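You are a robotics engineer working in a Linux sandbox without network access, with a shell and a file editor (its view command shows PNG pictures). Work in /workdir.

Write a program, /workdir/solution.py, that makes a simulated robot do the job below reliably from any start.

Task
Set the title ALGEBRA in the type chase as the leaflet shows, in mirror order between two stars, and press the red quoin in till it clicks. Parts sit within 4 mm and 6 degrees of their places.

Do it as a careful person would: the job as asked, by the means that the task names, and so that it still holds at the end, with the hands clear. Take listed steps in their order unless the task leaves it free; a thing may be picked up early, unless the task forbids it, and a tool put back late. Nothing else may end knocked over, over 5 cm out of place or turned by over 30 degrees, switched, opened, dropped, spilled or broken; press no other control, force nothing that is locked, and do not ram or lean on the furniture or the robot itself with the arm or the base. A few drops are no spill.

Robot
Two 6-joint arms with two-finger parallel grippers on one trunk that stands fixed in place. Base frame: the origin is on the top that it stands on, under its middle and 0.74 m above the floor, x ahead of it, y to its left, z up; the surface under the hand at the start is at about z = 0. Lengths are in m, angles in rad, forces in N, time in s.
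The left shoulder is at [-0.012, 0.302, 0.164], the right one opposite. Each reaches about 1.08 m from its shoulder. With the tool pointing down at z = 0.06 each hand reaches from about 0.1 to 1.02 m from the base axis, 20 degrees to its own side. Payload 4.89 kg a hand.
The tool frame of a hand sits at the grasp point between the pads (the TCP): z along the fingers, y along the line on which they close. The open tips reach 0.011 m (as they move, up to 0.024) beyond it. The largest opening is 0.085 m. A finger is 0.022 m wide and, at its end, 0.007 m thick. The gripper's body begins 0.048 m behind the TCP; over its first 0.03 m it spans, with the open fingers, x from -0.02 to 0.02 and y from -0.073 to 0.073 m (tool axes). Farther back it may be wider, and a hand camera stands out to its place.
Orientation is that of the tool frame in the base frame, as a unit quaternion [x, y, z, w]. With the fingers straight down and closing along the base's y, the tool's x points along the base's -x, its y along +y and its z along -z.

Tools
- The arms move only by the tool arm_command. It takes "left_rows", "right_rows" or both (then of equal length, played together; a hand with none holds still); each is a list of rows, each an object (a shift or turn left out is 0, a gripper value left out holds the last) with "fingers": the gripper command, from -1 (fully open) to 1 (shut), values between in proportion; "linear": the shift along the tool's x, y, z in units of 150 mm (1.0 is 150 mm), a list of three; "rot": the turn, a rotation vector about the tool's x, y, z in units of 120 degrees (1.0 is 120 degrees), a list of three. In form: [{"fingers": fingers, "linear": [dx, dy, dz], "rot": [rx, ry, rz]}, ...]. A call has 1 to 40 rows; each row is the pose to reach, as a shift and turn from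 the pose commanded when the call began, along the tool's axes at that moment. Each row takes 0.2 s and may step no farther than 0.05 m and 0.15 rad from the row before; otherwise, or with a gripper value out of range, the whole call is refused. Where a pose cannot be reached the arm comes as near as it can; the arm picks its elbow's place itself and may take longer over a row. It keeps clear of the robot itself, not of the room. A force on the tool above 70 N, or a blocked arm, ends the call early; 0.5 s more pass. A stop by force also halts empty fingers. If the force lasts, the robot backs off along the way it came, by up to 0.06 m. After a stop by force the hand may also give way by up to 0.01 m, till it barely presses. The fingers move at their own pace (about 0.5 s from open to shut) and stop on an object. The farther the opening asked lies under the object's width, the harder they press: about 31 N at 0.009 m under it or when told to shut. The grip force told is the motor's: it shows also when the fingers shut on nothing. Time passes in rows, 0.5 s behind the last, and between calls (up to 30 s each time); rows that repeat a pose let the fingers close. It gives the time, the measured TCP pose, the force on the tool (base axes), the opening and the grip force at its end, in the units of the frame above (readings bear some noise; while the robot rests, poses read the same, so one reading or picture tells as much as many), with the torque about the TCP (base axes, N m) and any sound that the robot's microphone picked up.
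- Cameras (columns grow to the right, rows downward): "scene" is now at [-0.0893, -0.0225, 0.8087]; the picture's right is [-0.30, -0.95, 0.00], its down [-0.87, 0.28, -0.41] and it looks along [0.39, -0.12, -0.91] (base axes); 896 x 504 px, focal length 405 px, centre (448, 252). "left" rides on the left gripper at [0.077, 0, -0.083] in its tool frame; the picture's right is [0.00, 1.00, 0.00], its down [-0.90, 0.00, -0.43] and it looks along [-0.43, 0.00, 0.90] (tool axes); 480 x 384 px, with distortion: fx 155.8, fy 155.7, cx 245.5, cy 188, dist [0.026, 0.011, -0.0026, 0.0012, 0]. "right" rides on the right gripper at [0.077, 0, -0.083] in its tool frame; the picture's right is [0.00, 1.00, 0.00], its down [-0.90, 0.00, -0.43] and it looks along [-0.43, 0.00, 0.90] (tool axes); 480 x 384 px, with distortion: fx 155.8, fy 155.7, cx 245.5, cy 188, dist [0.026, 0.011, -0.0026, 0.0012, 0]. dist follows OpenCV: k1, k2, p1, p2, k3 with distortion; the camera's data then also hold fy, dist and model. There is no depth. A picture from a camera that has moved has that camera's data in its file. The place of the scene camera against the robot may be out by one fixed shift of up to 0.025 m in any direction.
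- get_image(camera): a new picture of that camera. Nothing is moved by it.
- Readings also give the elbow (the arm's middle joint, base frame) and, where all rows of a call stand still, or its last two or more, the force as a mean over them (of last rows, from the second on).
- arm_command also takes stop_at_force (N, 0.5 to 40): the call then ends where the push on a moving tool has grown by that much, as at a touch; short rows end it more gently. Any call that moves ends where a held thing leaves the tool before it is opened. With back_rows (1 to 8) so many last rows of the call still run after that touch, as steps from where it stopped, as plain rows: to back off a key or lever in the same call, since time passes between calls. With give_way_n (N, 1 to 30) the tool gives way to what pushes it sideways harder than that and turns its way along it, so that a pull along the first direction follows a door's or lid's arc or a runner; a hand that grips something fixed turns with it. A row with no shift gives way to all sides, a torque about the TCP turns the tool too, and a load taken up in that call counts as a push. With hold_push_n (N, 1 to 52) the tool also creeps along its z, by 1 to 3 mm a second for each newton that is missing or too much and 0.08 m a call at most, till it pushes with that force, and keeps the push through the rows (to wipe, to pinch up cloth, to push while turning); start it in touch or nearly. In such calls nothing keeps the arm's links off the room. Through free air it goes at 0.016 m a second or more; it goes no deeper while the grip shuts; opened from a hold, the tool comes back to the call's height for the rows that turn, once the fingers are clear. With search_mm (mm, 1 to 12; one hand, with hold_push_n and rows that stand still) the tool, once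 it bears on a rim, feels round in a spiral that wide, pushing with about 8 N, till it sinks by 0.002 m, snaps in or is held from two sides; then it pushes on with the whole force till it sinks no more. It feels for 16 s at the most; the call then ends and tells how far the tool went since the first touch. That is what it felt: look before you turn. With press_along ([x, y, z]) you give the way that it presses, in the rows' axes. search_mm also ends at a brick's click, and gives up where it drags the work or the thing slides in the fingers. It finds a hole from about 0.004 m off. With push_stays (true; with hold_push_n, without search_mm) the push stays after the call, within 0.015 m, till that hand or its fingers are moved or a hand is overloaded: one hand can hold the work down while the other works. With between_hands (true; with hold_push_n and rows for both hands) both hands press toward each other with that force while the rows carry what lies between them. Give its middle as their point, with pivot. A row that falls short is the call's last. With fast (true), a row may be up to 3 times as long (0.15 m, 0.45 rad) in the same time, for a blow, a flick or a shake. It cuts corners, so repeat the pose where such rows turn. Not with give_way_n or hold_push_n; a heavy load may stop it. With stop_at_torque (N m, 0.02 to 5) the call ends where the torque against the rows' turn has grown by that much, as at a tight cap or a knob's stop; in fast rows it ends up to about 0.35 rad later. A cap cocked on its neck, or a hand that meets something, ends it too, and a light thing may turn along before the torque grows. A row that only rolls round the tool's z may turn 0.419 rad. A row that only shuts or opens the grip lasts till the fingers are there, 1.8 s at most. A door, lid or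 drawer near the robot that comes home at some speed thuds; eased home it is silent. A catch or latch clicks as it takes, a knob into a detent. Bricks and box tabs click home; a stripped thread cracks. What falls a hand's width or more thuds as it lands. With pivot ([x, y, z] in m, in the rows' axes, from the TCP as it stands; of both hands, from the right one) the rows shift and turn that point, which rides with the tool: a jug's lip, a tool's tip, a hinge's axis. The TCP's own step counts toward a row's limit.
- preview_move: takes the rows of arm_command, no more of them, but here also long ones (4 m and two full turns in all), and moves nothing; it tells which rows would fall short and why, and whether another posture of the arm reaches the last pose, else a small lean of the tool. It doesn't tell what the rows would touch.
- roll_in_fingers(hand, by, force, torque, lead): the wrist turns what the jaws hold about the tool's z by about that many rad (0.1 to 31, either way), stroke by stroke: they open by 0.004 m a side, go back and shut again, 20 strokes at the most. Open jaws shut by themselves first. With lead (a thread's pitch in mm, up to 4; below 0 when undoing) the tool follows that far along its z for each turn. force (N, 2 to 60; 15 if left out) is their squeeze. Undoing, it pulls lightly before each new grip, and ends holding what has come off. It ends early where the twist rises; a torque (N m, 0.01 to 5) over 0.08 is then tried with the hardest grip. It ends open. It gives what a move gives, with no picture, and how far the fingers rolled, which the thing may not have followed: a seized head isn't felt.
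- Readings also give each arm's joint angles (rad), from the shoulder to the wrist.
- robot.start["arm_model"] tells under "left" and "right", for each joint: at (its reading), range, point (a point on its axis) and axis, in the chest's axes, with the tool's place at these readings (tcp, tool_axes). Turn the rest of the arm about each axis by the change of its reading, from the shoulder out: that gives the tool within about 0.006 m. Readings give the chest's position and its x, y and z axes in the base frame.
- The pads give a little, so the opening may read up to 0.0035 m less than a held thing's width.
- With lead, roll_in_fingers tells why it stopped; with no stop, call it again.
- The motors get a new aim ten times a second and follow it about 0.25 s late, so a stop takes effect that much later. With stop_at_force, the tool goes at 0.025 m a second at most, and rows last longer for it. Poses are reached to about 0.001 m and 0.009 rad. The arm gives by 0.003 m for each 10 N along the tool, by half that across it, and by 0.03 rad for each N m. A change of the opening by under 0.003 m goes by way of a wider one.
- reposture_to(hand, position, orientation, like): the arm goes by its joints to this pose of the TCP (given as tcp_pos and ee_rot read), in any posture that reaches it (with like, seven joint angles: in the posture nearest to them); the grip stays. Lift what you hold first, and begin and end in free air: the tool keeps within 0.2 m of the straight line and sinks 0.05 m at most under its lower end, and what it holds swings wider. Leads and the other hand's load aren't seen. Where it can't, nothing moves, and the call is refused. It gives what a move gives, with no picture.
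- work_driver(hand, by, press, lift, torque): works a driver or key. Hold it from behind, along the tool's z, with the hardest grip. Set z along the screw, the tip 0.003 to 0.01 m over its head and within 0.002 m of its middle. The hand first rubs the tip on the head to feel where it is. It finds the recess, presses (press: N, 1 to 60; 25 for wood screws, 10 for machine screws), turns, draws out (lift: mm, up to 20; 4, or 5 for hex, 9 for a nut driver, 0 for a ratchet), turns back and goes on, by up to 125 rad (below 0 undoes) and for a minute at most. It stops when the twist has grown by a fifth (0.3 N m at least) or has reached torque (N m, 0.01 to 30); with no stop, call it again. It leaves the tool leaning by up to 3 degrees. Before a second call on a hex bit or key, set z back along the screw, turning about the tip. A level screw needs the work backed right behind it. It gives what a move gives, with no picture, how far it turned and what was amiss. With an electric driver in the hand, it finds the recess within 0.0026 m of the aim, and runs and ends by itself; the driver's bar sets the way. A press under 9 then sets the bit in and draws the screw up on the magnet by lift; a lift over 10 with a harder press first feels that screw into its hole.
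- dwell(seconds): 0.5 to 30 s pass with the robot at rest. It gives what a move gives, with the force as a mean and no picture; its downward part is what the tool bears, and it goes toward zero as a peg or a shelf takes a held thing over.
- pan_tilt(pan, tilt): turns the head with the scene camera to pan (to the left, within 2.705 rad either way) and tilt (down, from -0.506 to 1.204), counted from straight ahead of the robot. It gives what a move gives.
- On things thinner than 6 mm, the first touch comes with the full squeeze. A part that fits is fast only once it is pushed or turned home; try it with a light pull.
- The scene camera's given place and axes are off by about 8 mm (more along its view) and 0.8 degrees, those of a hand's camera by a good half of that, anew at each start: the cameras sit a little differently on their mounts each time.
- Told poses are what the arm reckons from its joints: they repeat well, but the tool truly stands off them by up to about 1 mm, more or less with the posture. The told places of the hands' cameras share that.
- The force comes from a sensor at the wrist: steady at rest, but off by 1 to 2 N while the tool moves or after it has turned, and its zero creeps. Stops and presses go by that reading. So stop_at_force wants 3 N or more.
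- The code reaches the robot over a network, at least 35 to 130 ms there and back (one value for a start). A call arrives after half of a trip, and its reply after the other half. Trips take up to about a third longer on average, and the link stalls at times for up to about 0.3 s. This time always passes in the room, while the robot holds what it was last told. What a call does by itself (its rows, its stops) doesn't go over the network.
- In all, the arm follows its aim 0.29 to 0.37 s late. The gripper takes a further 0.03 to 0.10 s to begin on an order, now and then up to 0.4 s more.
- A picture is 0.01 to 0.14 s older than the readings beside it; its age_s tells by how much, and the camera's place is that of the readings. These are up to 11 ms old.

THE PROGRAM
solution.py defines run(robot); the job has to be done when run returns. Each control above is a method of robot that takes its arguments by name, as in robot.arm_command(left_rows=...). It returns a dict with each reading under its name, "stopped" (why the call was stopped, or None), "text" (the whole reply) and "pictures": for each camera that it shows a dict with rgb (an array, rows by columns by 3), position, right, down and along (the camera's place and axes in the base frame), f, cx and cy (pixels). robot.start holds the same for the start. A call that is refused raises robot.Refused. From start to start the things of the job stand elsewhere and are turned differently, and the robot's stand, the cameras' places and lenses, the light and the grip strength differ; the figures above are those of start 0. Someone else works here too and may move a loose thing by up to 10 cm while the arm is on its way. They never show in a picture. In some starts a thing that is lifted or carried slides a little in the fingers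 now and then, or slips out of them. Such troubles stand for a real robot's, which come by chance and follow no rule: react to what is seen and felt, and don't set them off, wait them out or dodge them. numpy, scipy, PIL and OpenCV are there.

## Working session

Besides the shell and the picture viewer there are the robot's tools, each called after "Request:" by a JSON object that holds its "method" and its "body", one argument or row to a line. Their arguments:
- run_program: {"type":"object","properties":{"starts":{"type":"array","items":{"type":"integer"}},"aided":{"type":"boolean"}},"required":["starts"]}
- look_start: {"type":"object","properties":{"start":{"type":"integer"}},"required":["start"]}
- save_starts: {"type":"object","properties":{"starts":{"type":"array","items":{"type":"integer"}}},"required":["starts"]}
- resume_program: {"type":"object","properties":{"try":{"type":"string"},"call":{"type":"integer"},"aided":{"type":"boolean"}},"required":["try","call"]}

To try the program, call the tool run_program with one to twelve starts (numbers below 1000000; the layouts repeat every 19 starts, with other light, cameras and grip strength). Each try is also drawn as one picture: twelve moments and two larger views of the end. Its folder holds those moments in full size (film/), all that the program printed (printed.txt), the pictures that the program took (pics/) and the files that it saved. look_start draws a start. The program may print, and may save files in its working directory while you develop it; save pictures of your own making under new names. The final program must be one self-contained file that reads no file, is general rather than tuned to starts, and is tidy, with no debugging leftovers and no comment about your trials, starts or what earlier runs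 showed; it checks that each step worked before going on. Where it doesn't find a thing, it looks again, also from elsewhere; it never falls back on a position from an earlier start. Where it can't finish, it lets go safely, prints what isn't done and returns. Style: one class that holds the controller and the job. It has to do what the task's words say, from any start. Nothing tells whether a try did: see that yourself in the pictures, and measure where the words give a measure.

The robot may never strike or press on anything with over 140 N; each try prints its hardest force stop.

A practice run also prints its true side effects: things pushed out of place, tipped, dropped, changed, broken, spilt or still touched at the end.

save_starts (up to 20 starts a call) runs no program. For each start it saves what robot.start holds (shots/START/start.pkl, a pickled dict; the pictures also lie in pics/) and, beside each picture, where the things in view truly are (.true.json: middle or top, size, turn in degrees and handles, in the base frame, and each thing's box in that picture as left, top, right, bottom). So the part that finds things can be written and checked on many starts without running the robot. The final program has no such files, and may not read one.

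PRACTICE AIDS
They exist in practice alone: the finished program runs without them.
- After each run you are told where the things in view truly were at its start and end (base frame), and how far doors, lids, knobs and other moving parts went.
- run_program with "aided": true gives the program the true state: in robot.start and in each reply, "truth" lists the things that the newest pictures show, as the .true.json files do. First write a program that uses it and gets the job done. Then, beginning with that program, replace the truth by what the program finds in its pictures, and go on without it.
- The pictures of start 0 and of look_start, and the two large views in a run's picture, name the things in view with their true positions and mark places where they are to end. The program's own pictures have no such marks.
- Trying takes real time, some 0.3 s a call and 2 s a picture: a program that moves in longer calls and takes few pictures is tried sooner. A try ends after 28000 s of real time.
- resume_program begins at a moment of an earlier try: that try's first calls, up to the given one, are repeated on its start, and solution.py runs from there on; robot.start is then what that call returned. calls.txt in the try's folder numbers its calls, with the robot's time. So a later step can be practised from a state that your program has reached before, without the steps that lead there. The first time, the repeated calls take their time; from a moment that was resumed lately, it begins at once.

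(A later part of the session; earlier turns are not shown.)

```bash
cd /workdir; sed -n 420,760p core.py
```

```text
        return z

    def headroom(self, pose, gap, but=None):
        """How far the hand could sink from this pose before it meets something."""
        spheres = hand_spheres(gap)
        points = pose[0] + spheres[:, :3] @ pose[1].T
        return (points[:, 2] - spheres[:, 3] - self.skyline(points, spheres[:, 3], but)).min()

    def lifted(self, pose):
        """The pose, raised till the hand and its load pass over everything."""
        spheres = hand_spheres(OPEN)
        if self.load:
            corners = self.load.middle + CORNERS * self.load.part.size / 2 @ self.load.axes.T
            spheres = np.vstack([spheres, np.c_[corners, np.full(8, 2)]])
        points = pose[0] + spheres[:, :3] @ pose[1].T
        floor = np.maximum(self.surface(points, spheres[:, 3] + 3), CLEAR_Z)
        return pose[0] + max(0, (floor + spheres[:, 3] - points[:, 2]).max()) * UP, pose[1]

    def way_to(self, goal):
        """Up, across without coming close to the arm's own base, and down to the goal."""
        start = self.aim[self.hand]
        ends = [self.lifted(start), self.lifted(goal)]
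        least = min([270] + [np.linalg.norm(self.wrist_offset(self.hand, end)) for end in ends])
        way = [ends[0]] * 2 if ends[0][0][2] > start[0][2] + 5 else []
        for position, axes in self.between(*ends, 85, 0.35):
            offset = self.wrist_offset(self.hand, (position, axes))
            outward = offset * max(0, least / np.linalg.norm(offset) - 1)
            way.append(self.lifted((position + np.r_[outward, 0], axes)))
        return way + [way[-1], goal] * bool(ends[1][0][2] > goal[0][2])

    def travel(self, goal):
        return self.follow(self.way_to(goal), gap=None if self.load else OPEN)

    def suits_arm(self, hand, pose):
        """A quick test of reach: the wrist is neither too near, twisted too far nor hanging low."""
        offset = self.wrist_offset(hand, pose)
        radius = np.linalg.norm(offset)
        return (245 < radius < 860 and pose[1][:2, 2] @ offset / radius < 0.35
                and abs(self.lean_and_yaw(hand, pose)[2]) < 2.85)

    def can_reach(self, first, *then):
        rows = self.rows(self.way_to(first) + list(then))
        text = self.robot.preview_move(**{self.hand + "_rows": rows})["text"]
        if "short" in text:
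            self.note("preview", self.hand, first[0], text[:230])
        return "short" not in text

    def park(self):
        return self.follow(self.way_to((np.array([450, 450 * SIDE[self.hand], 350]), DOWN)), gap=OPEN)

    def use(self, hand):
        if hand != self.hand:
            self.park()
            self.hand = hand

    def hands_for(self, point):
        """Both hands, the better one for work at this point first."""
        return sorted(SIDE, key=lambda hand: -SIDE[hand] * point[1] - 100 * (hand == self.hand))

    # ---- Seeing

    def look(self, camera=None):
        camera = camera or self.hand
        picture = self.robot.get_image(camera=camera)["pictures"][camera]
        rgb = picture["rgb"].astype(np.float32)
        white = self.white.get(camera, np.percentile(rgb, 90, axis=(0, 1)))
        view = SimpleNamespace(
            rgb=rgb * np.float32(200 / white), white=white, position=1000 * np.array(picture["position"]),
            axes=np.array([picture["right"], picture["down"], picture["along"]]),
            focal=np.array([picture["f"], picture.get("fy", picture["f"])]),
            centre=np.array([picture["cx"], picture["cy"]]), distortion=picture.get("dist", [0] * 5),
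            tool=self.pose(camera) if camera in SIDE else None,
            gap=0 if self.load else self.gap(), reach=TIP + 24 * bool(self.load))
        return remounted(view, self.mount.get(camera, np.zeros(6)))

    def look_at(self, target, bearings, out=60, up=125):
        """A view of the target from one of the bearings, or None if no hand can get there."""
        for hand in self.hands_for(target):
            options = []
            position, axes = self.aim[hand]
            for bearing, scale, turn, tilt in product(bearings, (1, 1.35), range(16), (0, 0.4, -0.4, 0.8)):
                tool = yawed(turn * np.pi / 8) @ pitched(tilt) @ DOWN
                offset = scale * (out * heading(bearing) + up * UP)
                x, y, z = -offset @ tool
                if -0.2 < -x / z < 0.45 and abs(y / z) < 1.0:
                    pose = (target + offset - tool @ [77, 0, -83], tool)
                    effort = (np.linalg.norm(pose[0] - position) + 40 * np.linalg.norm(tool - axes)
                              + 200 * abs(tilt) + 600 * (scale - 1))
                    options.append((effort, pose))
            poses = (pose for _, pose in sorted(options, key=lambda option: option[0])
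                     if self.suits_arm(hand, pose) and self.lifted(pose)[0][2] <= pose[0][2])
            for _, pose in zip(range(8), poses):
                self.use(hand)
                if self.can_reach(pose) and self.travel(pose):
                    return self.look()
        return None

    def read_face(self, views, origin, plane, reach, kinds=GLYPHS):
        """The face that best fits the plane near the origin: its score, kind, middle and turn."""
        shades = [shade(view) for view in views]
        count, side = int(reach / FACE_STEP), 2 * FACE_HALF + 1
        steps = np.arange(-count - FACE_HALF, count + FACE_HALF + 1) * FACE_STEP
        windows = []
        for view, image in zip(views, shades):
            patch = sample(image, project(view, origin + grid(steps, steps) @ plane))
            patches = np.lib.stride_tricks.sliding_window_view(patch - patch.mean(), (side, side))
            windows.append(patches.reshape(-1, side * side))
        shifts = grid(*[np.arange(-count, count + 1) * FACE_STEP] * 2).reshape(-1, 2)
        guesses = []
        for kind in kinds:
            face, area = self.faces[kind], self.faces[kind].masks.sum(0)
            scores = sum(w @ face.turned / np.sqrt(abs(w * w @ face.masks - (w @ face.masks) ** 2 / area)
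                                                   + 0.003 * area) for w in windows)
            for turn in np.argsort(-scores.max(0))[:4]:
                at = scores[:, turn].argmax()
                guesses.append((scores[at, turn], kind, (*shifts[at], FACE_TURNS[turn])))

        def fit(kind, guess):
            face = self.faces[kind]

            def errors(frame):
                points = origin + to_world(frame, face.xy, 0)[:, :2] @ plane
                return np.concatenate([
                    without_shading(sample(image, project(view, points)), face.basis, 0.07) - face.fine
                    for view, image in zip(views, shades)])

            result = least_squares(errors, guess, x_scale=[1, 1, 0.1], xtol=1e-3, ftol=1e-3, max_nfev=15)
            score = 1 + result.fun @ np.tile(face.fine, len(views)) / len(views)
            return SimpleNamespace(score=score, kind=kind, frame=result.x, turn=result.x[2],
                                   middle=origin + result.x[:2] @ plane)

        fits = [fit(kind, guess) for _, kind, guess in sorted(guesses, reverse=True)[:12]]
        best = max(fits, key=lambda found: found.score)
        if best.kind == STAR:
            fits += [fit(STAR, best.frame + [0, 0, eighth * np.pi / 4]) for eighth in (1, 2, 3)]
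        return max(fits, key=lambda found: found.score)

    def match_chase(self, view, around, reach, turns, step):
        return match_plan(lambda xy: sample(view.rgb[..., 0], project(view, at_height(xy, CHASE_Z))),
                          [(CHASE, -1), (LABEL, 0)], (124, 62), around, reach, turns, step)

    def find_chase(self):
        """Find the chase roughly with the head camera."""
        self.park()
        for pan in (0, 0.3, -0.3):
            self.state = self.robot.pan_tilt(pan=pan, tilt=1.15)
            score, frame = self.match_chase(self.look("scene"), (300, 0), 240,
                                            np.radians(np.arange(-180, 1, 3)), 2)
            self.note("find chase", score, frame)
            if score > 0.6:
                self.chase = frame
                return True
        return False

    def fit_chase(self, views, edges, free_mount):
        """Fit the chase's frame, and the camera's mount too if asked, to its edges in the views."""
        start = np.r_[self.chase, np.zeros(9)]
        scale = np.r_[1, 1, 0.005, 1, 1, 1, 1, 1, 1, 0.005, 0.005, 0.005]
        weight = np.r_[0.02, 0.02, 0.2, 1, 1, 1, np.full(6, 0.01 if free_mount else 100)]
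        x = start
        for reach in (4, 2.5, 1.5):
            edges = edges or [chase_edges(remounted(view, x[6:]), x[:3], reach) for view in views]

            def errors(x):
                misses = [edge_errors(remounted(view, x[6:]), found, x[:3], x[3:6])
                          for view, found in zip(views, edges)]
                return np.concatenate(misses + [(x - start) / scale * weight])

            result = least_squares(errors, x, x_scale=scale, loss="cauchy", f_scale=reach / 6)
            x, edges = result.x, None
        return x, int((abs(result.fun[:-12]) < 0.4).sum()), len(result.fun) - 12

    def calibrate(self):
        """Find how the working hand's camera sits on its mount, from views all round the chase."""
        side, views = SIDE[self.hand], []
        self.mount[self.hand] = np.zeros(6)
        for u, v, z, yaw, tilt in ((0, 40, 170, 0, 0), (0, 65, 90, 0, 0), (60 * side, 60, 95, -0.7 * side, 0.35),
                                   (35, 0, 90, -np.pi / 2, 0), (-35, 0, 90, -np.pi / 2, 0),
                                   (0, 30, 95, 0, -0.45), (-35, 0, 90, np.pi / 2, 0), (35, 0, 90, np.pi / 2, 0)):
            pose = (to_world(self.chase, (u, v), z),
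                    yawed(self.chase[2] + np.pi / 2 + yaw) @ pitched(tilt) @ DOWN)
            if self.suits_arm(self.hand, pose) and self.travel(self.lifted(pose)):
                views.append(self.look())
        if len(views) < 5:
            return False
        turns = self.chase[2] + np.radians(np.arange(-4, 5))
        frames = [self.match_chase(view, self.chase, 40, turns, 1)[1] for view in views]
        self.chase = np.median(frames, 0)
        x, good, count = self.fit_chase(views, [chase_edges(*pair, 4) for pair in zip(views, frames)], True)
        self.note("calibrate", self.hand, x, good, count, np.array(frames) - self.chase)
        if good < max(200, 0.7 * count):
            return False
        self.chase, self.mount[self.hand] = x[:3], x[6:]
        self.white[self.hand] = np.median([view.white for view in views], 0)
        return True

    def track_chase(self, view):
        """Correct the chase's frame from one close view. False if it is no longer there."""
        x, good, count = self.fit_chase([view], None, False)
        self.note("track", self.hand, (x[:3] - self.chase) * [1, 1, 57.3], x[3:6], good, count)
        if good < max(12, 0.5 * count):
            return False
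        for part in self.seated:
            part.frame = np.r_[to_world(x, to_frame(self.chase, part.frame), 0)[:2], x[2]]
        self.chase = x[:3]
        return True

    def overview(self, shift):
        """Views of the whole work area from above."""
        frame = self.board if self.board is not None else self.chase
        views = []
        for hand in self.hands_for(FRONT):
            self.use(hand)
            for u, v in ((50, 130), (150, 0), (250, 60), (340, 120)):
                position = to_world(frame, (-SIDE[hand] * (u + shift), v - shift), 200)
                for tilt in (0, 0.3):
                    pose = self.lifted((position, pitched(tilt) @ DOWN))
                    if self.suits_arm(hand, pose) and self.travel(pose):
                        views.append(self.look())
                        break
        return views

    def fused(self, views, points, measure):
        """The median over the views of what measure makes of their pictures of these points."""
        layers = []
        for view in views:
            pixels = project(view, points).astype(np.float32)
            rgb = cv2.remap(view.rgb, pixels, None, cv2.INTER_LINEAR, borderMode=cv2.BORDER_REPLICATE)
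            good = visible(view, points) & (np.linalg.norm(points - view.position, axis=-1) < 420)
            layers.append(np.ma.array(measure(rgb), mask=~good))
        return np.ma.median(np.ma.array(layers), 0).filled(0).astype(np.float32)

    def find_board(self, views):
        xy = grid(np.arange(-100, 700, 2.0), np.arange(-600, 600, 2.0))
        mosaic = self.fused(views, at_height(xy, BOARD_Z), lambda rgb: rgb[..., 2] / (rgb[..., 0] + 20))
        mosaic[mosaic == 0] = np.median(mosaic[mosaic > 0])
        score, self.board = match_plan(
            lambda points: sample(mosaic, (points - xy[0, 0])[..., ::-1] / 2),
            [(BOARD, 1)] + [(tray, 0) for tray in TRAYS], (360, 162), self.chase, 120,
            self.chase[2] + np.radians(np.arange(-6, 6.1, 0.25)), 1.5)
        self.note("board", score, self.board)
        return score > 0.5

    def sightings(self, views):
        """The places where something small, yellow, red or patterned stands out, clearest first."""
        disc = cv2.getStructuringElement(cv2.MORPH_ELLIPSE, (21, 21))

        def bumps(image):
            return cv2.morphologyEx(blur(image, 0.7), cv2.MORPH_TOPHAT, disc)

        def salience(rgb):
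            r, g, b = np.moveaxis(np.log(rgb + 40), -1, 0)
            yellow = bumps(rgb[..., 1] - rgb[..., 2]) / (blur(rgb[..., 1], 5) + 60) + bumps(g - b) / 2
            return blur(yellow + bumps(r - g) + 0.3 * bumps(-b) + 2 * abs(g - blur(g, 1.5)), 2)

        uv = grid(np.arange(-500, 500, 2.0), np.arange(-250, 220, 2.0))
        points = to_world(self.board, uv, 20)
        score = self.fused(views, points, salience)
        score -= np.maximum(*[cv2.morphologyEx(score, cv2.MORPH_OPEN, np.ones(line))
                              for line in ((1, 29), (29, 1))]) * 0.8
        score = blur(score, 1.5)
        peaks = (score >= cv2.dilate(score, np.ones((13, 13)))) & (score > 0.13) & inside(uv, WORK_AREA)
        peaks &= ~inside(to_frame(self.chase, points), RED_MARK, 5)
        for base in self.base.values():
            peaks &= np.linalg.norm(points[..., :2] - base, axis=-1) > 90
        order = np.argsort(-score[peaks])
        self.note("sightings", np.c_[points[peaks][order, :2], 100 * score[peaks][order]].round().astype(int).tolist())
        return points[peaks][order, :2]

    def supports(self, xy):
        """The heights on which something near xy may rest."""
        heights = set(self.surface(xy + grid((-8, 0, 8), (-8, 0, 8))).ravel())
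        if SLOT_Z in heights:
            heights.add(CHASE_Z)
        return [z for z in heights if z != RIM_Z and z <= CHASE_Z] or [0]

    def identify(self, views, xy):
        """The part that the views show near xy, or None."""
        bases = self.supports(xy)
        face = max((self.read_face(views, np.r_[xy, z + SORT_HEIGHT], LEVEL, 13) for z in bases),
                   key=lambda found: found.score)
        self.note("face", xy, face.kind, face.score, face.middle, np.degrees(face.turn))
        if face.score > 0.64:
            return make_part(face.kind, np.r_[face.middle[:2], face.turn], (WIDTH[face.kind], BODY, SORT_HEIGHT),
                             face.middle[2] - SORT_HEIGHT, True)
        stem = QUOIN_HEIGHT - QUOIN_HEAD
        red, head = fit_box(views, xy, [(WIDTH[QUOIN], BODY, QUOIN_HEAD, z + stem) for z in bases], 12, True)
        brass, box = fit_box(views, xy, [(*size, z) for size in FALLEN_SIZES for z in bases], 10)
        self.note("boxes", red, head, brass, box)
        if red > max(0.55, brass):
            return make_part(QUOIN, head[:3], (WIDTH[QUOIN], BODY, QUOIN_HEIGHT), head[6] - stem, True)
        if brass > 0.45:
            return make_part(None, box[:3], box[3:6], box[6], False)
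        return None

    def inspect(self, xy):
        """Look closely at a place from two sides and list the part that is there."""
        target = np.r_[xy, max(self.supports(xy)) + 15]
        bearings, views = np.arange(8) * np.pi / 4, []
        for _ in range(2):
            view = self.look_at(target, bearings)
            if view:
                views.append(view)
                x, y, _ = view.position - target
                bearings = bearings[abs(wrap(bearings - np.arctan2(y, x))) > 1.3]
        part = self.identify(views, xy) if views else None
        if part is None or self.known_at(part.frame[:2], 10):
            return None
        part.views = views
        self.loose.append(part)
        return part

    def known_at(self, xy, reach):
        return any(np.linalg.norm(part.frame[:2] - xy) < reach for part in self.loose + self.seated)

    def forget(self, part):
        self.loose = [other for other in self.loose if other is not part]

    def survey(self, views):
        """Bring the list of loose parts up to date."""
        places = self.sightings(views)
        self.loose = [part for part in self.loose
                      if any(np.linalg.norm(place - part.frame[:2]) < 15 for place in places)]
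        misses = 0
        for place in places:
            if len(self.loose + self.seated) >= len(LINE + SPARES) or misses > 8:
                break
            if not self.known_at(place, 15) and not self.inspect(place):
                misses += 1

    def find_nick(self, star):
        """Turn the star's frame so that its nick is on the -y side, as on the letters."""
        for _ in range(2):
            for side in (-1, 1):
                view = self.look_at(top_of(star), [star.frame[2] + side * np.pi / 2], 85, 115)
                if view is None:
                    continue
                star.views.append(view)
                face = self.read_face([view], top_of(star), LEVEL, 5, STAR)
                across, along = heading(star.frame[2] + side * np.pi / 2), heading(star.frame[2])
                wall = grid(np.arange(4, 14, 0.5), np.linspace(-4, 4, 9)) @ np.array([-UP, along])
```

```bash
cd /workdir; sed -n 760,1082p core.py
```

```text
                wall = grid(np.arange(4, 14, 0.5), np.linspace(-4, 4, 9)) @ np.array([-UP, along])
                profile = sample(shade(view), project(view, face.middle + across * BODY / 2 + wall)).mean(1)
                dip = (np.minimum(profile[:-12], profile[12:]) - profile[6:-6]).max()
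                self.note("nick", side, face.score, dip)
                if face.score > 0.55 and dip > 0.1:
                    star.frame[2] += np.pi * (side > 0)
                    star.faced = True
                    return True
            face = self.read_face(star.views, top_of(star), LEVEL, 5, STAR)
            if face.score < 0.6:
                break
            star.frame = np.r_[face.middle[:2], face.turn]
        return False

    def find_face(self, part):
        """Look at a lying sort's sides. Returns how many of them could not be seen."""
        unseen = 0
        for bearing in part.frame[2] + np.array([0, 2, 1, 3]) * np.pi / 2:
            view = self.look_at(middle_of(part), [bearing], 105, 115)
            if view is None:
                unseen += 1
                continue
            part.views.append(view)
            plane = np.array([heading(bearing + np.pi / 2), UP])
            face = self.read_face([view], middle_of(part) + heading(bearing) * SORT_HEIGHT / 2, plane, 6)
            self.note("side", np.degrees(bearing), face.kind, face.score, face.frame)
            if face.score > 0.66:
                sizes = [(SORT_HEIGHT, BODY, WIDTH[face.kind]), (SORT_HEIGHT, WIDTH[face.kind], BODY)]
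                part.size = np.array(sizes[bool(abs(np.cos(face.turn)) > 0.7)])
                part.kind, part.faced, part.frame[2] = face.kind, True, bearing
                self.refit(part, part.views)
                break
        return unseen

    def refit(self, part, views):
        """Correct a part's frame from the views. False if it is not there any more."""
        if part.upright and part.kind != QUOIN:
            face = self.read_face(views, top_of(part), LEVEL, 6, part.kind)
            found, frame = face.score > 0.58, np.r_[face.middle[:2], face.turn]
            period = np.pi / 4 if part.kind == STAR else 2 * np.pi
            score = face.score
        else:
            shape = (*part.size, part.base)
            if part.upright:
                shape = (*part.size[:2], QUOIN_HEAD, top_of(part)[2] - QUOIN_HEAD)
            score, box = fit_box(views, part.frame[:2], [shape], 4, part.kind == QUOIN)
            found, frame, period = score > 0.4, box[:3], np.pi / 2
        change = np.r_[frame[:2] - part.frame[:2], wrap(frame[2] - part.frame[2], period)]
        self.note("refit", part.kind, score, change * [1, 1, 57.3])
        if not found or np.linalg.norm(change[:2]) > 6 or abs(change[2]) > 0.25:
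            return False
        part.frame += change
        return True

    # ---- Handling

    def grasp(self, part, turn, lean, shift, spare):
        """The tool's pose and opening for a grip on the part near its top; turn is in quarters."""
        tool = yawed(part.frame[2] + turn * np.pi / 2) @ pitched(lean) @ DOWN
        tips = top_of(part) + shift * heading(part.frame[2] + turn % 2 * np.pi / 2)
        tips[2] = max(tips[2] - 10.5, part.base + 2.5 + FINGER_WIDTH / 2 * abs(np.sin(lean)))
        width = part.size[1 - turn % 2]
        return (tips - TIP * tool[:, 2], tool), width + 2 * spare, width

    def grasp_fits(self, hand, part, grip):
        pose, gap, _ = self.grasp(part, *grip)
        return self.suits_arm(hand, pose) and self.headroom(pose, gap, part) > 0

    def hover(self, part, grip):
        position, axes = self.grasp(part, *grip)[0]
        return position + 42 * UP, axes

    def choose_grip(self, part, grips):
        """The first of the grips that a hand can take, with that hand put to work."""
        for hand in self.hands_for(part.frame):
            fitting = (grip for grip in grips if self.grasp_fits(hand, part, grip))
            tried = set()
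            for grip in fitting:
                if grip[:2] not in tried:
                    tried.add(grip[:2])
                    self.use(hand)
                    if self.can_reach(self.hover(part, grip), self.grasp(part, *grip)[0]):
                        return grip
        return None

    def pick(self, part, grip):
        """Take the part and lift it. Where that fails, its place is looked at anew."""
        self.note("pick", self.hand, part.kind, part.frame, grip)
        if not self.travel(self.hover(part, grip)):
            return False
        views = [self.look()] if part.upright else part.views[-2:] + [self.look()]
        there = self.refit(part, views[-1:]) and (part.upright or self.refit(part, views))
        pose, gap, width = self.grasp(part, *grip)
        self.forget(part)
        if there and self.headroom(pose, gap) > -1:
            self.follow([(pose[0] + 22 * UP, pose[1])], gap=gap)
            if self.lower(pose, 8):
                self.set_fingers(SHUT)
                position, axes = self.pose(self.hand)
                self.note("gripped", self.gap(), width, position - pose[0])
                if abs(self.gap() - width) < (1.2 if part.upright else 7):
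                    middle = (middle_of(part) - position) @ axes * [1, 0, 1]
                    self.load = SimpleNamespace(part=part, middle=middle, width=self.gap(),
                                                axes=pose[1].T @ yawed(part.frame[2]))
                    self.rise(42)
                    return self.load is not None
            self.set_fingers(gap)
            self.rise(42)
        self.inspect(part.frame[:2])
        return False

    def carrying(self, middle, axes):
        """The tool's pose that gives the load this middle and these axes."""
        tool = axes @ self.load.axes.T
        return middle - tool @ self.load.middle, tool

    def load_middle(self):
        position, axes = self.pose(self.hand)
        return position + axes @ self.load.middle

    def release(self):
        gap, self.load = self.load.width + 10, None
        self.set_fingers(gap)
        self.rise(42)

    def free_spots(self):
        """Level, roomy places on the board that both cameras can circle, nearest first."""
        points = to_world(self.board, grid(np.arange(-280, 281, 20), np.arange(-120, 111, 10)), 0).reshape(-1, 3)
        points[:, 2] = self.surface(points)
        good = (self.surface(points, 24) == points[:, 2]) & (self.skyline(points, 38) <= RIM_Z)
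        for base in self.base.values():
            good &= np.linalg.norm(points[:, :2] - base, axis=1) > 310
        return sorted(points[good], key=lambda point: np.linalg.norm(point - self.aim[self.hand][0]))

    def put_down(self, upend=False):
        """Set the load down in a free place, on its former base or with its x up, and look at it."""
        turn = pitched(-np.pi / 2) if upend else np.eye(3)
        height = self.load.part.size[0 if upend else 2]
        for spot in self.free_spots()[::3][:12]:
            poses = [self.carrying(spot + height / 2 * UP, yawed(k * np.pi / 8) @ turn) for k in range(16)]
            poses = [pose for pose in poses if self.suits_arm(self.hand, pose)
                     and self.headroom(pose, self.load.width + 10) > -0.5]
            poses.sort(key=lambda pose: abs(self.lean_and_yaw(self.hand, pose)[2]))
            for position, axes in poses[:4]:
                above = (position + 12 * UP, axes)
                if not self.can_reach(above, (position, axes)):
                    continue
                self.note("put down", spot, upend)
                if self.travel(self.lifted(above)) and self.load:
                    self.lower((position - 4 * UP, axes), 4)
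                if not self.load:
                    return False
                self.note("put at", self.pose(self.hand)[0] - position)
                if self.pose(self.hand)[0][2] < position[2] + 9:
                    self.release()
                    return self.inspect(spot[:2]) is not None
                break
        return False

    def move_aside(self, part):
        """Bring a part to a place where it is easy to see and to grip."""
        grips = [(turn, lean, shift, spare) for lean in (0, 0.3, -0.3, 0.6, -0.6, 0.85)
                 for spare, shift in ((7, 0), (7, 5), (7, -5), (4, 0), (4, 5), (4, -5), (4, 9), (4, -9))
                 for turn in range(4)]
        grip = self.choose_grip(part, grips)
        return grip is not None and self.pick(part, grip) and self.put_down()

    def stand_up(self, part):
        """Give a lying part a quarter turn towards standing: gripped leaning one way, set down the other."""
        if not part.faced and self.find_face(part) and not part.faced:
            return self.move_aside(part)
        grips = [(turn, lean, 2.5, spare) for spare in (7, 4)
                 for turn, lean in ((2, -0.6), (2, -0.7), (0, 0.95))]
        grip = self.choose_grip(part, grips)
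        if grip is None:
            return self.move_aside(part)
        return self.pick(part, grip) and self.put_down(upend=True)

    # ---- Setting the line

    def in_slot(self, u, v, foot):
        """The tool's pose that holds the load over or in the slot, its foot at that height."""
        return self.carrying(to_world(self.chase, (u, v), foot + self.load.part.size[2] / 2),
                             yawed(self.chase[2]))

    def foot(self):
        return self.load_middle()[2] - self.load.part.size[2] / 2

    def sits_in_hand(self, view):
        """Whether the load still is where it was gripped."""
        part = self.load.part
        position, axes = self.pose(self.hand)
        x, y, _ = axes @ self.load.axes[:, 0]
        held = make_part(part.kind, np.r_[self.load_middle()[:2], np.arctan2(y, x)], part.size, self.foot(), True)
        before = held.frame.copy()
        return self.refit(held, [view]) and np.linalg.norm((held.frame - before)[:2]) < 2

    def enter_slot(self, u):
        """Lower the load into the slot, feeling for it across where it lands on a rim."""
        for v in (0, 0.6, -0.6, 1.2, -1.2, 1.8, -1.8):
            self.lower(self.in_slot(u, v, SLOT_Z - 2), 4)
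            if not self.load:
                return False
            self.note("enter", v, to_frame(self.chase, self.load_middle()) - (u, 0), self.foot(),
                      self.state[self.hand + "_ft_force"], self.state[self.hand + "_wrist_torque"])
            if self.foot() < SLOT_Z + 1.5:
                return True
            if self.foot() > CHASE_Z + 4:
                return False
            self.rise(CHASE_Z + 3 - self.foot())
        return False

    def insert(self):
        """Set the load next in the line. True once it is seen to sit there."""
        part = self.load.part
        half, last = part.size[0] / 2, part.kind == QUOIN
        u = (self.row_end + SLOT[1]) / 2 if last else self.row_end + half + 1.5
        if not self.travel(self.in_slot(u, 0, SLOT_Z + SORT_HEIGHT + 6)) or not self.load:
            return False
        view = self.look()
        if not self.sits_in_hand(view) or not self.track_chase(view):
            return False
        self.follow([self.in_slot(u, 0, SLOT_Z + SORT_HEIGHT + 3)])
        if not self.load or not self.enter_slot(u):
            return False
        if last:
            for force in (15, 25, 40):
                if not self.clicked:
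                    position, axes = self.aim[self.hand]
                    self.lower((position - 14 * UP, axes), force)
                    self.note("press", force, self.clicked, self.pose(self.hand)[0])
        else:
            u = SLOT[0] + sum(other.size[0] for other in self.seated) + half
            v = to_frame(self.chase, self.load_middle())[1]
            self.follow([self.in_slot(u - 0.3, v, self.foot() + 0.7)], step=1, stop_at_force=4)
            self.note("slid", to_frame(self.chase, self.load_middle()) - (u, 0), self.state[self.hand + "_ft_force"])
        if self.load:
            self.release()
        return self.confirm(part, u)

    def confirm(self, part, u):
        """Look whether the part sits in the slot at u, and if so count it as set."""
        for again in range(3):
            place = to_world(self.chase, (u, 0), SLOT_Z + SORT_HEIGHT)
            view = self.look_at(place, [self.chase[2] + again * np.pi - np.pi / 2]) if again else self.look()
            if view is None or not self.track_chase(view):
                continue
            part.frame, part.base = np.r_[to_world(self.chase, (u, 0), 0)[:2], self.chase[2]], SLOT_Z
            if self.refit(part, [view]):
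                found = to_frame(self.chase, part.frame)
                self.note("seated", part.kind, found - (u, 0))
                if np.linalg.norm(found - (u, 0)) < 2.5:
                    self.seated.append(part)
                    self.row_end = max(found[0], u - 0.5) + part.size[0] / 2
                    return True
        return False

    def set_next(self, kind):
        """Find a part of this kind, stand it up or move it where need be, and set it."""
        searches = 0
        for _ in range(16):
            if self.load:
                self.put_down()
                continue
            parts = sorted((part for part in self.loose if part.kind in (kind, None)),
                           key=lambda part: (not part.upright, part.kind is None))
            if not parts:
                self.survey(self.overview((0, 30, -30)[searches % 3]))
                searches += 1
                continue
            part = parts[0]
            if not part.upright:
                self.stand_up(part)
                continue
            if kind == STAR and not part.faced and not self.find_nick(part):
                self.move_aside(part)
                continue
            # The fingers keep clear of the neighbour on the left; the camera looks along the chase.
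            shift = 0 if kind == QUOIN else (FINGER_WIDTH - part.size[0]) / 2 + 1
            turns = (2, 0) if self.row_end < -10 else (0, 2)
            grip = self.choose_grip(part, [(turn, 0, shift, spare) for spare in (7, 4) for turn in turns])
            if grip is None:
                self.move_aside(part)
            elif self.pick(part, grip) and self.insert():
                return True
        return False

    def prepare(self):
        self.use("right")
        for hand in SIDE:
            for attempt in range(3):
                if (attempt or self.chase is None) and not self.find_chase():
                    return False
                self.use(hand)
                if self.calibrate():
                    break
            else:
                return False
        for shift in (0, 30):
            views = self.overview(shift)
            if self.find_board(views):
                self.survey(views)
                return True
        return False

    def run(self):
        if self.prepare():
            for kind in LINE:
                if not self.set_next(kind):
                    break
        if self.load:
            self.put_down()
        self.park()
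        if len(self.seated) < len(LINE):
            print("Not done: still to be set:", " ".join(LINE[len(self.seated):]))
        elif not self.clicked:
            print("Not done: the quoin is in, but no click was heard.")
        else:
            print("Done: the line is set and the quoin has clicked.")


def run(robot):
    Typesetter(robot).run()
```

```bash
cd /workdir; cut -c1-200 runs/011_start12/notes.txt; ls runs/011_start12
```

```text
[4 t6] find chase 0.66 [354.12 -77.27  -1.52]
[21 t32] calibrate left [336.58 -78.18  -1.57   0.06  -0.07  -0.26   3.68   4.86  -0.87   0.01  -0.     0.  ] 868 1016 [[ 0.   -9.6   0.  ]  [ 0.   -8.6   0.  ]  [-1.   -8.6   0.  ]  [ 0.   -2.6   0. 
[38 t64] calibrate right [337.11 -77.21  -1.57   0.08  -0.16   0.33  -1.39  -2.73 -11.11   0.     0.    -0.  ] 944 1095 [[  0.99   3.     0.  ]  [  2.98  -3.     0.  ]  [ -0.01   6.11   0.02]  [ -3.02
[55 t89] board 0.72 [356.61 -77.21  -1.57]
[55 t89] sightings [[465, -181, 125], [425, -15, 118], [223, -67, 117], [235, -109, 116], [401, 39, 115], [443, -281, 111], [275, -23, 106], [317, 93, 92], [381, -247, 87], [299, -263, 83], [427, 255,
[62 t100] face [ 464.63 -181.19] L 0.94 [ 464.61 -180.34   35.  ] 69.19
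[68 t105] face [424.6  -15.19] A 0.92 [423.11 -15.21  35.  ] 174.99
[74 t110] face [222.61 -67.23] B 0.92 [222.53 -67.26  35.  ] 64.56
[80 t115] face [ 234.62 -109.23] R 0.93 [ 235.42 -112.42   35.  ] 179.33
[86 t122] face [400.59  38.8 ] A 0.90 [405.3   37.31  35.  ] 230.51
[87 t122] preview right [ 429.65 -208.19  105.54] right hand would fall short: row 10, 11, 12, 13 (row 10: joint 6 at its end (1 is at the shoulder); short by 0.004 m and 2.234 rad; another posture of
[93 t129] face [ 442.65 -281.19] E 0.89 [ 442.62 -277.25   35.  ] 349.99
[94 t129] preview right [239.22 -62.73 105.54] right hand would fall short: row 10, 11, 12, 13, 14, 15, 16, 17, 18 (row 10: joint 6 at its end (1 is at the shoulder); short by 0.01 m and 2.827 rad; an
[100 t135] face [274.6  -23.22] * 0.83 [273.74 -28.22  35.  ] 167.73
[107 t144] face [316.58  92.78] F 0.91 [312.74  92.01  39.  ] 269.07
[114 t154] face [ 380.65 -247.2 ] P 0.94 [ 381.43 -247.2    39.  ] 267.87
[120 t162] face [ 298.65 -263.22] P 0.33 [ 289.85 -264.02   39.  ] 72.04
[120 t162] boxes 1.10 [ 296.97 -261.17    2.9    13.9    21.1    16.     34.  ] 0.17 [ 301.21 -263.57    2.87   23.     21.1    13.     16.  ]
[127 t173] face [426.55 254.81] G 0.95 [424.94 256.36  35.  ] 145.76
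[133 t178] face [318.56 226.78] * 0.91 [317.77 221.15  39.  ] 274.43
[136 t181] nick -1 0.82 0.69
[137 t181] pick left * [273.74 -28.22   2.93] (2, 0, np.float64(5.8), 7)
[139 t183] refit * 0.86 [-0.79 -0.81  2.6 ]
[142 t188] gripped 21.30 21.10 [-0.24 -0.25 -0.3 ]
[145 t195] refit * 0.82 [-0.8  -0.   -1.35]
[145 t195] track left [-0.56 -0.98 -0.17] [ 0.25 -0.08 -0.  ] 106 111
[147 t199] stopped stopped in row 8 (left hand): the force on the tool changed by as much as was asked; the commanded pose now lies on the row's line, as far along as the tool got
[147 t199] enter 0 [ 0.21 -0.07] 20.10 [0.2, 0.1, 0.5] [0.01, 0.0, 0.01]
[148 t201] slid [0.01 0.22] [0.3, -0.1, -0.5]
[151 t204] track left [-0.21 -0.17 -0.05] [ 0.09 -0.13 -0.  ] 121 137
[151 t204] refit * 0.86 [-0.04  0.   -2.36]
[151 t204] seated * [-0.   -0.04]
[152 t204] pick left A [423.11 -15.21   3.05] (2, 0, np.float64(3.0), 7)
[154 t209] refit A 0.89 [-0.76 -0.81 -0.21]
[157 t213] gripped 21.30 21.10 [ 0.53 -0.45 -0.2 ]
[160 t220] refit A 0.87 [-0.02  0.    1.47]
[160 t220] track left [0.01 0.19 0.08] [ 0.19 -0.13  0.  ] 100 103
[162 t224] stopped stopped in row 8 (left hand): the force on the tool changed by as much as was asked; the commanded pose now lies on the row's line, as far along as the tool got
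[162 t224] enter 0 [0.12 0.48] 20.21 [-0.6, 0.5, 0.1] [-0.08, -0.11, 0.02]
[163 t226] slid [0.02 0.36] [-0.4, -0.7, -0.8]
[166 t229] track left [ 0.18 -0.21 -0.04] [ 0.05 -0.12  0.  ] 119 134
[166 t229] refit A 0.91 [-0.   -0.04  0.57]
[166 t229] seated A [ 0.04 -0.  ]
[168 t233] pick right R [ 235.42 -112.42    3.13] (2, 0, np.float64(3.5), 7)
[170 t236] refit R 0.94 [-0.    0.03 -1.12]
[173 t241] gripped 21.30 21.10 [-0.21 -0.72 -1.6 ]
[174 t243] resync [0.51 0.72 1.8 ]
[176 t248] refit R 0.75 [ 0.06 -0.74 -0.57]
[176 t248] track right [0.53 1.12 0.1 ] [ 0.11 -0.15  0.22] 136 140
[178 t252] stopped stopped in row 8 (right hand): the force on the tool changed by as much as was asked; the commanded pose now lies on the row's line, as far along as the tool got
[178 t252] enter 0 [-0.16 -0.15] 20.16 [0.3, 0.0, 0.8] [0.05, 0.05, -0.01]
[179 t253] slid [-0.15 -0.64] [-0.6, -0.3, -0.5]
[182 t256] track right [ 0.23 -0.08 -0.04] [ 0.07 -0.1   0.27] 170 178
[182 t256] refit R 0.93 [-0.   -0.03  0.71]
[182 t256] seated R [ 0.03 -0.  ]
[183 t256] preview right [224.16 -63.83  90.5 ] right hand would fall short: row 10, 11, 12 (row 10: joint 6 at its end (1 is at the shoulder); short by 0.002 m and 0.75 rad; another posture of the ar
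[184 t256] pick right B [222.53 -67.26   1.13] (0, 0, np.float64(3.8000000000000007), 7)
[186 t259] refit B 0.88 [-0.01 -0.01 -4.29]
[189 t264] gripped 21.30 21.10 [-0.1   0.38  0.  ]
[192 t272] refit B 0.91 [ 0.79 -0.76 -0.79]
[192 t272] track right [-0.12 -0.63  0.15] [ 0.12 -0.06  0.  ] 48 48
[194 t276] stopped stopped in row 8 (right hand): the force on the tool changed by as much as was asked; the commanded pose now lies on the row's line, as far along as the tool got
[194 t276] enter 0 [0.39 0.01] 19.89 [0.1, 0.3, 0.3] [-0.01, 0.02, 0.01]
[195 t278] slid [-0.21  0.11] [0.3, -0.6, -0.9]
[198 t280] track right [ 0.1   0.33 -0.01] [ 0.04 -0.06  0.  ] 65 75
[198 t280] refit B 0.93 [ 0.04 -0.06  0.26]
[198 t280] seated B [0.06 0.04]
[199 t280] pick right E [ 442.62 -277.25    6.11] (0, 0, np.float64(4.25), 7)
[201 t284] refit E 0.95 [-0.01 -0.01 -0.9 ]
[204 t289] gripped 21.30 21.10 [-0.29  0.56  0.1 ]
[207 t295] refit E 0.85 [ 0.05 -0.02  0.7 ]
[207 t295] track right [-0.25  0.43 -0.08] [ 0.16 -0.17  0.  ] 77 84
[209 t299] stopped stopped in row 8 (right hand): the force on the tool changed by as much as was asked; the commanded pose now lies on the row's line, as far along as the tool got
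[209 t299] enter 0 [0.04 0.03] 19.88 [0.4, 0.4, 0.8] [-0.07, 0.07, -0.01]
[210 t301] slid [ 0.43 -0.4 ] [-0.3, -1.5, -1.2]
[213 t304] track right [-0.07  0.39  0.05] [ 0.11 -0.14  0.  ] 88 105
[213 t304] refit E 0.92 [ 0.04 -0.02  0.24]
[213 t304] seated E [0.02 0.04]
[215 t309] pick left G [424.94 256.36   2.54] (0, 0, np.float64(2.4000000000000004), 7)
[217 t315] refit G 0.86 [ 0.72 -0.05 -0.62]
[220 t320] gripped 21.30 21.10 [-0.09  0.02  0.4 ]
[224 t331] refit G 0.83 [-0.04 -0.77 -3.62]
[224 t331] track left [-0.11 -1.19 -0.12] [-0.04 -0.03 -0.  ] 82 91
[226 t335] stopped stopped in row 8 (left hand): the force on the tool changed by as much as was asked; the commanded pose now lies on the row's line, as far along as the tool got
[226 t335] enter 0 [0.13 0.41] 20.31 [0.7, -0.5, 0.3] [0.01, 0.07, 0.0]
[227 t337] slid [-0.05  0.2 ] [0.2, 0.5, -1.3]
[230 t340] track left [-0.16  0.1  -0.03] [-0.08  0.01 -0.  ] 90 107
[230 t340] refit G 0.95 [-0.   -0.79 -1.35]
[230 t340] seated G [ 0.79 -0.  ]
[232 t344] pick right L [ 464.61 -180.34    1.21] (0, 0, np.float64(4.85), 7)
[234 t349] refit L 0.86 [-0.8 -0.   2.7]
[235 t350] resync [-1.39  1.27  0.9 ]
[237 t354] gripped 21.30 21.10 [-0.21  0.13  0.2 ]
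[241 t363] refit L 0.91 [ 0.05 -1.54  0.35]
[241 t363] track right [0.42 0.75 0.01] [ 0.21 -0.22 -0.  ] 113 120
[243 t367] stopped stopped in row 8 (right hand): the force on the tool changed by as much as was asked; the commanded pose now lies on the row's line, as far along as the tool got
[243 t367] enter 0 [ 0.05 -0.  ] 19.89 [0.0, -0.2, 0.3] [0.01, 0.06, 0.0]
[244 t369] slid [ 0.04 -0.01] [-0.1, -0.1, -0.9]
[247 t372] track right [-0.04  0.11  0.05] [ 0.06 -0.21  0.69] 142 158
[247 t372] refit L 0.94 [ 0.04 -1.57  1.33]
[247 t372] seated L [1.57 0.04]
[248 t372] pick right A [405.3   37.31   4.02] (2, 0, np.float64(3.0), 7)
[250 t378] refit A 0.93 [ 0.01  0.03 -1.06]
[253 t383] gripped 21.30 21.10 [-0.06  0.14  0.2 ]
[256 t388] refit A 0.82 [ 0.78 -0.04 -0.99]
[256 t388] track right [ 0.22 -0.04 -0.04] [-0.08 -0.    0.73] 41 42
[258 t392] stopped stopped in row 8 (right hand): the force on the tool changed by as much as was asked; the commanded pose now lies on the row's line, as far along as the tool got
[258 t392] enter 0 [-0.5  -0.09] 20.29 [0.0, -0.2, 0.0] [0.04, 0.04, -0.01]
[259 t394] slid [-0.19 -0.16] [0.2, -0.8, -0.3]
[262 t397] track right [ 0.29 -0.51 -0.02] [-0.03 -0.33  0.8 ] 71 77
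[262 t397] refit A 0.93 [0.04 0.78 1.46]
[262 t397] seated A [-0.78  0.04]
[266 t405] nick -1 0.90 -0.00
[269 t410] nick 1 0.91 0.44
[270 t410] pick left * [317.77 221.15   7.93] (0, 0, np.float64(5.8), 7)
[272 t413] refit * 0.87 [ 0.01 -0.16 -0.29]
[275 t418] gripped 21.30 21.10 [ 0.64 -1.47  0.4 ]
[278 t428] resync [-2.17  1.03 -1.7 ]
[279 t428] refit * 0.68 [-0.69 -0.9  12.18]
[279 t428] track left [-0.71 -0.76  0.09] [-0.07  0.   -0.  ] 87 99
[281 t432] stopped stopped in row 8 (left hand): the force on the tool changed by as much as was asked; the commanded pose now lies on the row's line, as far along as the tool got
[281 t432] enter 0 [0.02 0.1 ] 19.95 [-0.8, -0.8, 0.7] [0.1, -0.1, 0.0]
[282 t434] slid [ 0.23 -0.  ] [0.7, 0.4, -0.8]
[285 t436] track left [-0.24  0.41  0.03] [-0.1   0.06  0.38] 112 133
[285 t436] refit * 0.81 [-0.03 -2.33 -0.39]
[285 t436] seated * [ 2.33 -0.03]
[287 t441] pick right Q [ 296.97 -261.17    2.9 ] (0, 0, 0, 7)
[290 t448] refit Q 1.07 [ 0.66  0.34 -7.09]
[293 t453] gripped 21.30 21.10 [ 0.87 -0.57 -1.2 ]
[297 t465] refit Q 0.87 [ 0.46 -1.28 -6.13]
[297 t465] track right [ 0.63  0.5  -0.14] [ 0.19 -0.26 -0.  ] 120 124
[298 t467] resync [-1.54  0.82  1.3 ]
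[299 t469] stopped stopped in row 6 (right hand): the force on the tool changed by as much as was asked; the commanded pose now lies on the row's line, as far along as the tool got
[299 t469] enter 0 [-0.36 -0.  ] 27.90 [-0.8, 0.7, -1.3] [0.03, 0.16, -0.01]
[301 t472] stopped stopped in row 5 (right hand): the force on the tool changed by as much as was asked; the commanded pose now lies on the row's line, as far along as the tool got
[301 t472] enter 0.60 [-0.69 -0.09] 21.19 [-0.5, -0.1, 0.5] [-0.01, 0.01, -0.01]
[302 t473] stopped stopped in row 4 (right hand): the force on the tool changed by as much as was asked; the commanded pose now lies on the row's line, as far along as the tool got
[302 t473] press 15 True [ 336.7 -148.2   66. ]
[305 t476] track right [-0.11  0.13  0.07] [ 0.26 -0.18  0.76] 141 158
[305 t476] refit Q 1.14 [ 0.48 -1.37  7.47]
[305 t476] seated Q [1.37 0.48]
calls.txt
film
film.png
notes.txt
pics
printed.txt
solution.py
```

View /workdir/runs/011_start12/film.png

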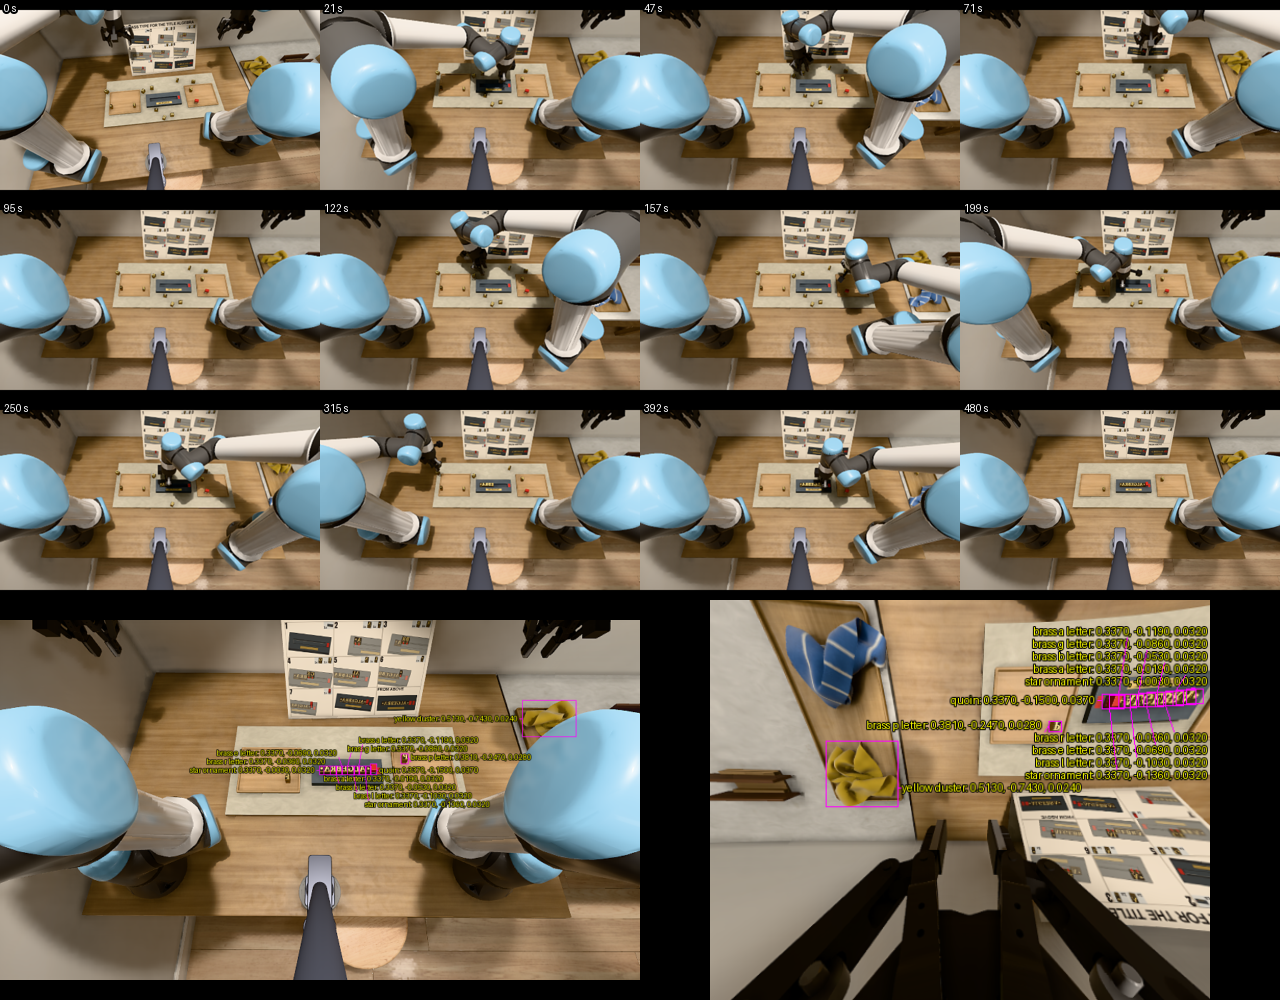

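```bash
cd /workdir; ls; cat mont.py; sed -n 1,40p ds.py; head -c 1500 runs/011_start12/calls.txt
```

```text
avg.pkl
cal.pkl
core.py
data.py
dev.py
ds.py
feat.pkl
geo.py
gl.pkl
lib_ex.py
mk.sh
mont.py
o1
o2
o3
o4
per.py
pics
r.pkl
runs
shots
solution.py
start0
t1.py
t10.py
t11.py
t12.py
t13.py
t14.py
t15.py
t16.py
t17.py
t18.py
t19.py
t2.py
t3.py
t4.py
t5.py
t6.py
t7.py
t8.py
t9.py
v
import pickle,cv2,numpy as np,sys
def mont(ims,cols,out,scale=1):
    ims=[cv2.resize(i,None,fx=scale,fy=scale,interpolation=cv2.INTER_CUBIC) if scale!=1 else i for i in ims]
    h=max(i.shape[0] for i in ims); w=max(i.shape[1] for i in ims)
    rows=(len(ims)+cols-1)//cols
    M=np.zeros((rows*h,cols*w,3),np.uint8)
    for k,i in enumerate(ims):
        if i.ndim==2: i=np.dstack([i]*3)
        M[k//cols*h:k//cols*h+i.shape[0],k%cols*w:k%cols*w+i.shape[1]]=i
    cv2.imwrite(out,M[...,::-1])
from t7 import *
import per
def kind(t): return t['name'][6].upper() if t['name'].startswith('brass') else {'star':'*','quoin':'Q'}[t['name'].split()[0]]
def dataset(starts=STARTS):
    for s in starts:
        L,T=load(s); parts=[t for t in T if t['name'].startswith(('brass','star','quoin'))]
        W={h:np.percentile(np.vstack([l['pic']['rgb'][:200].reshape(-1,3) for l in L if l['tag']=='cal' and l['cam']==h]),85,axis=0) for h in('left','right')}
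        V=[(l['tag'],l['cam'],per.mkview(corr(l['pic'],cal[s,l['cam']][:6]),W[l['cam']])) for l in L if l['cam']!='scene']
        yield s,parts,V
def inview(v,P,m=20):
    px=per.project(v,P); return m<px[0]<480-m and m<px[1]<205-m/2
1 3.3 s arm_command
2 4.8 s arm_command
3 5.9 s pan_tilt
4 6.0 s get_image
5 9.0 s arm_command
6 13.0 s arm_command
7 13.0 s get_image
8 14.6 s arm_command
9 14.6 s get_image
10 17.6 s arm_command
11 17.7 s get_image
12 20.6 s arm_command
13 20.7 s get_image
14 22.2 s arm_command
15 22.3 s get_image
16 26.5 s arm_command
17 26.5 s get_image
18 30.7 s arm_command
19 30.7 s get_image
20 32.3 s arm_command
21 32.4 s get_image
22 39.5 s arm_command
23 42.6 s arm_command
24 42.7 s get_image
25 44.2 s arm_command
26 44.3 s get_image
27 47.3 s arm_command
28 47.3 s get_image
29 52.7 s arm_command
30 52.8 s get_image
31 54.3 s arm_command
32 54.4 s get_image
33 58.5 s arm_command
34 58.6 s get_image
35 62.8 s arm_command
36 62.8 s get_image
37 64.4 s arm_command
38 64.4 s get_image
39 71.4 s arm_command
40 71.5 s get_image
41 73.4 s arm_command
42 73.5 s get_image
43 75.4 s arm_command
44 75.5 s get_image
45 77.5 s arm_command
46 77.5 s get_image
47 79.5 s arm_command
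48 83.0 s arm_command
49 83.1 s get_image
50 85.0 s arm_command
51 85.1 s get_image
52 87.0 s arm_command
53 87.1 s get_image
54 89.0 s arm_command
55 89.1 s get_image
56 95.1 s arm_command
57 95.2 s preview_move
58 97.9 s arm_command
59 98.0 s get_image
60 98.1 s preview_move
61 100.0 s arm_command
62 100.1 s get_image
63 100.7 s preview_move
64 102.6 s arm_command
65 102.7 s get_image
66 102.8 s preview_move
67 104.7 s arm_command
68 104.8 s get_image
69 105.3 s preview_move
70 107.6 s arm_command
71 107.7 s get_image
```

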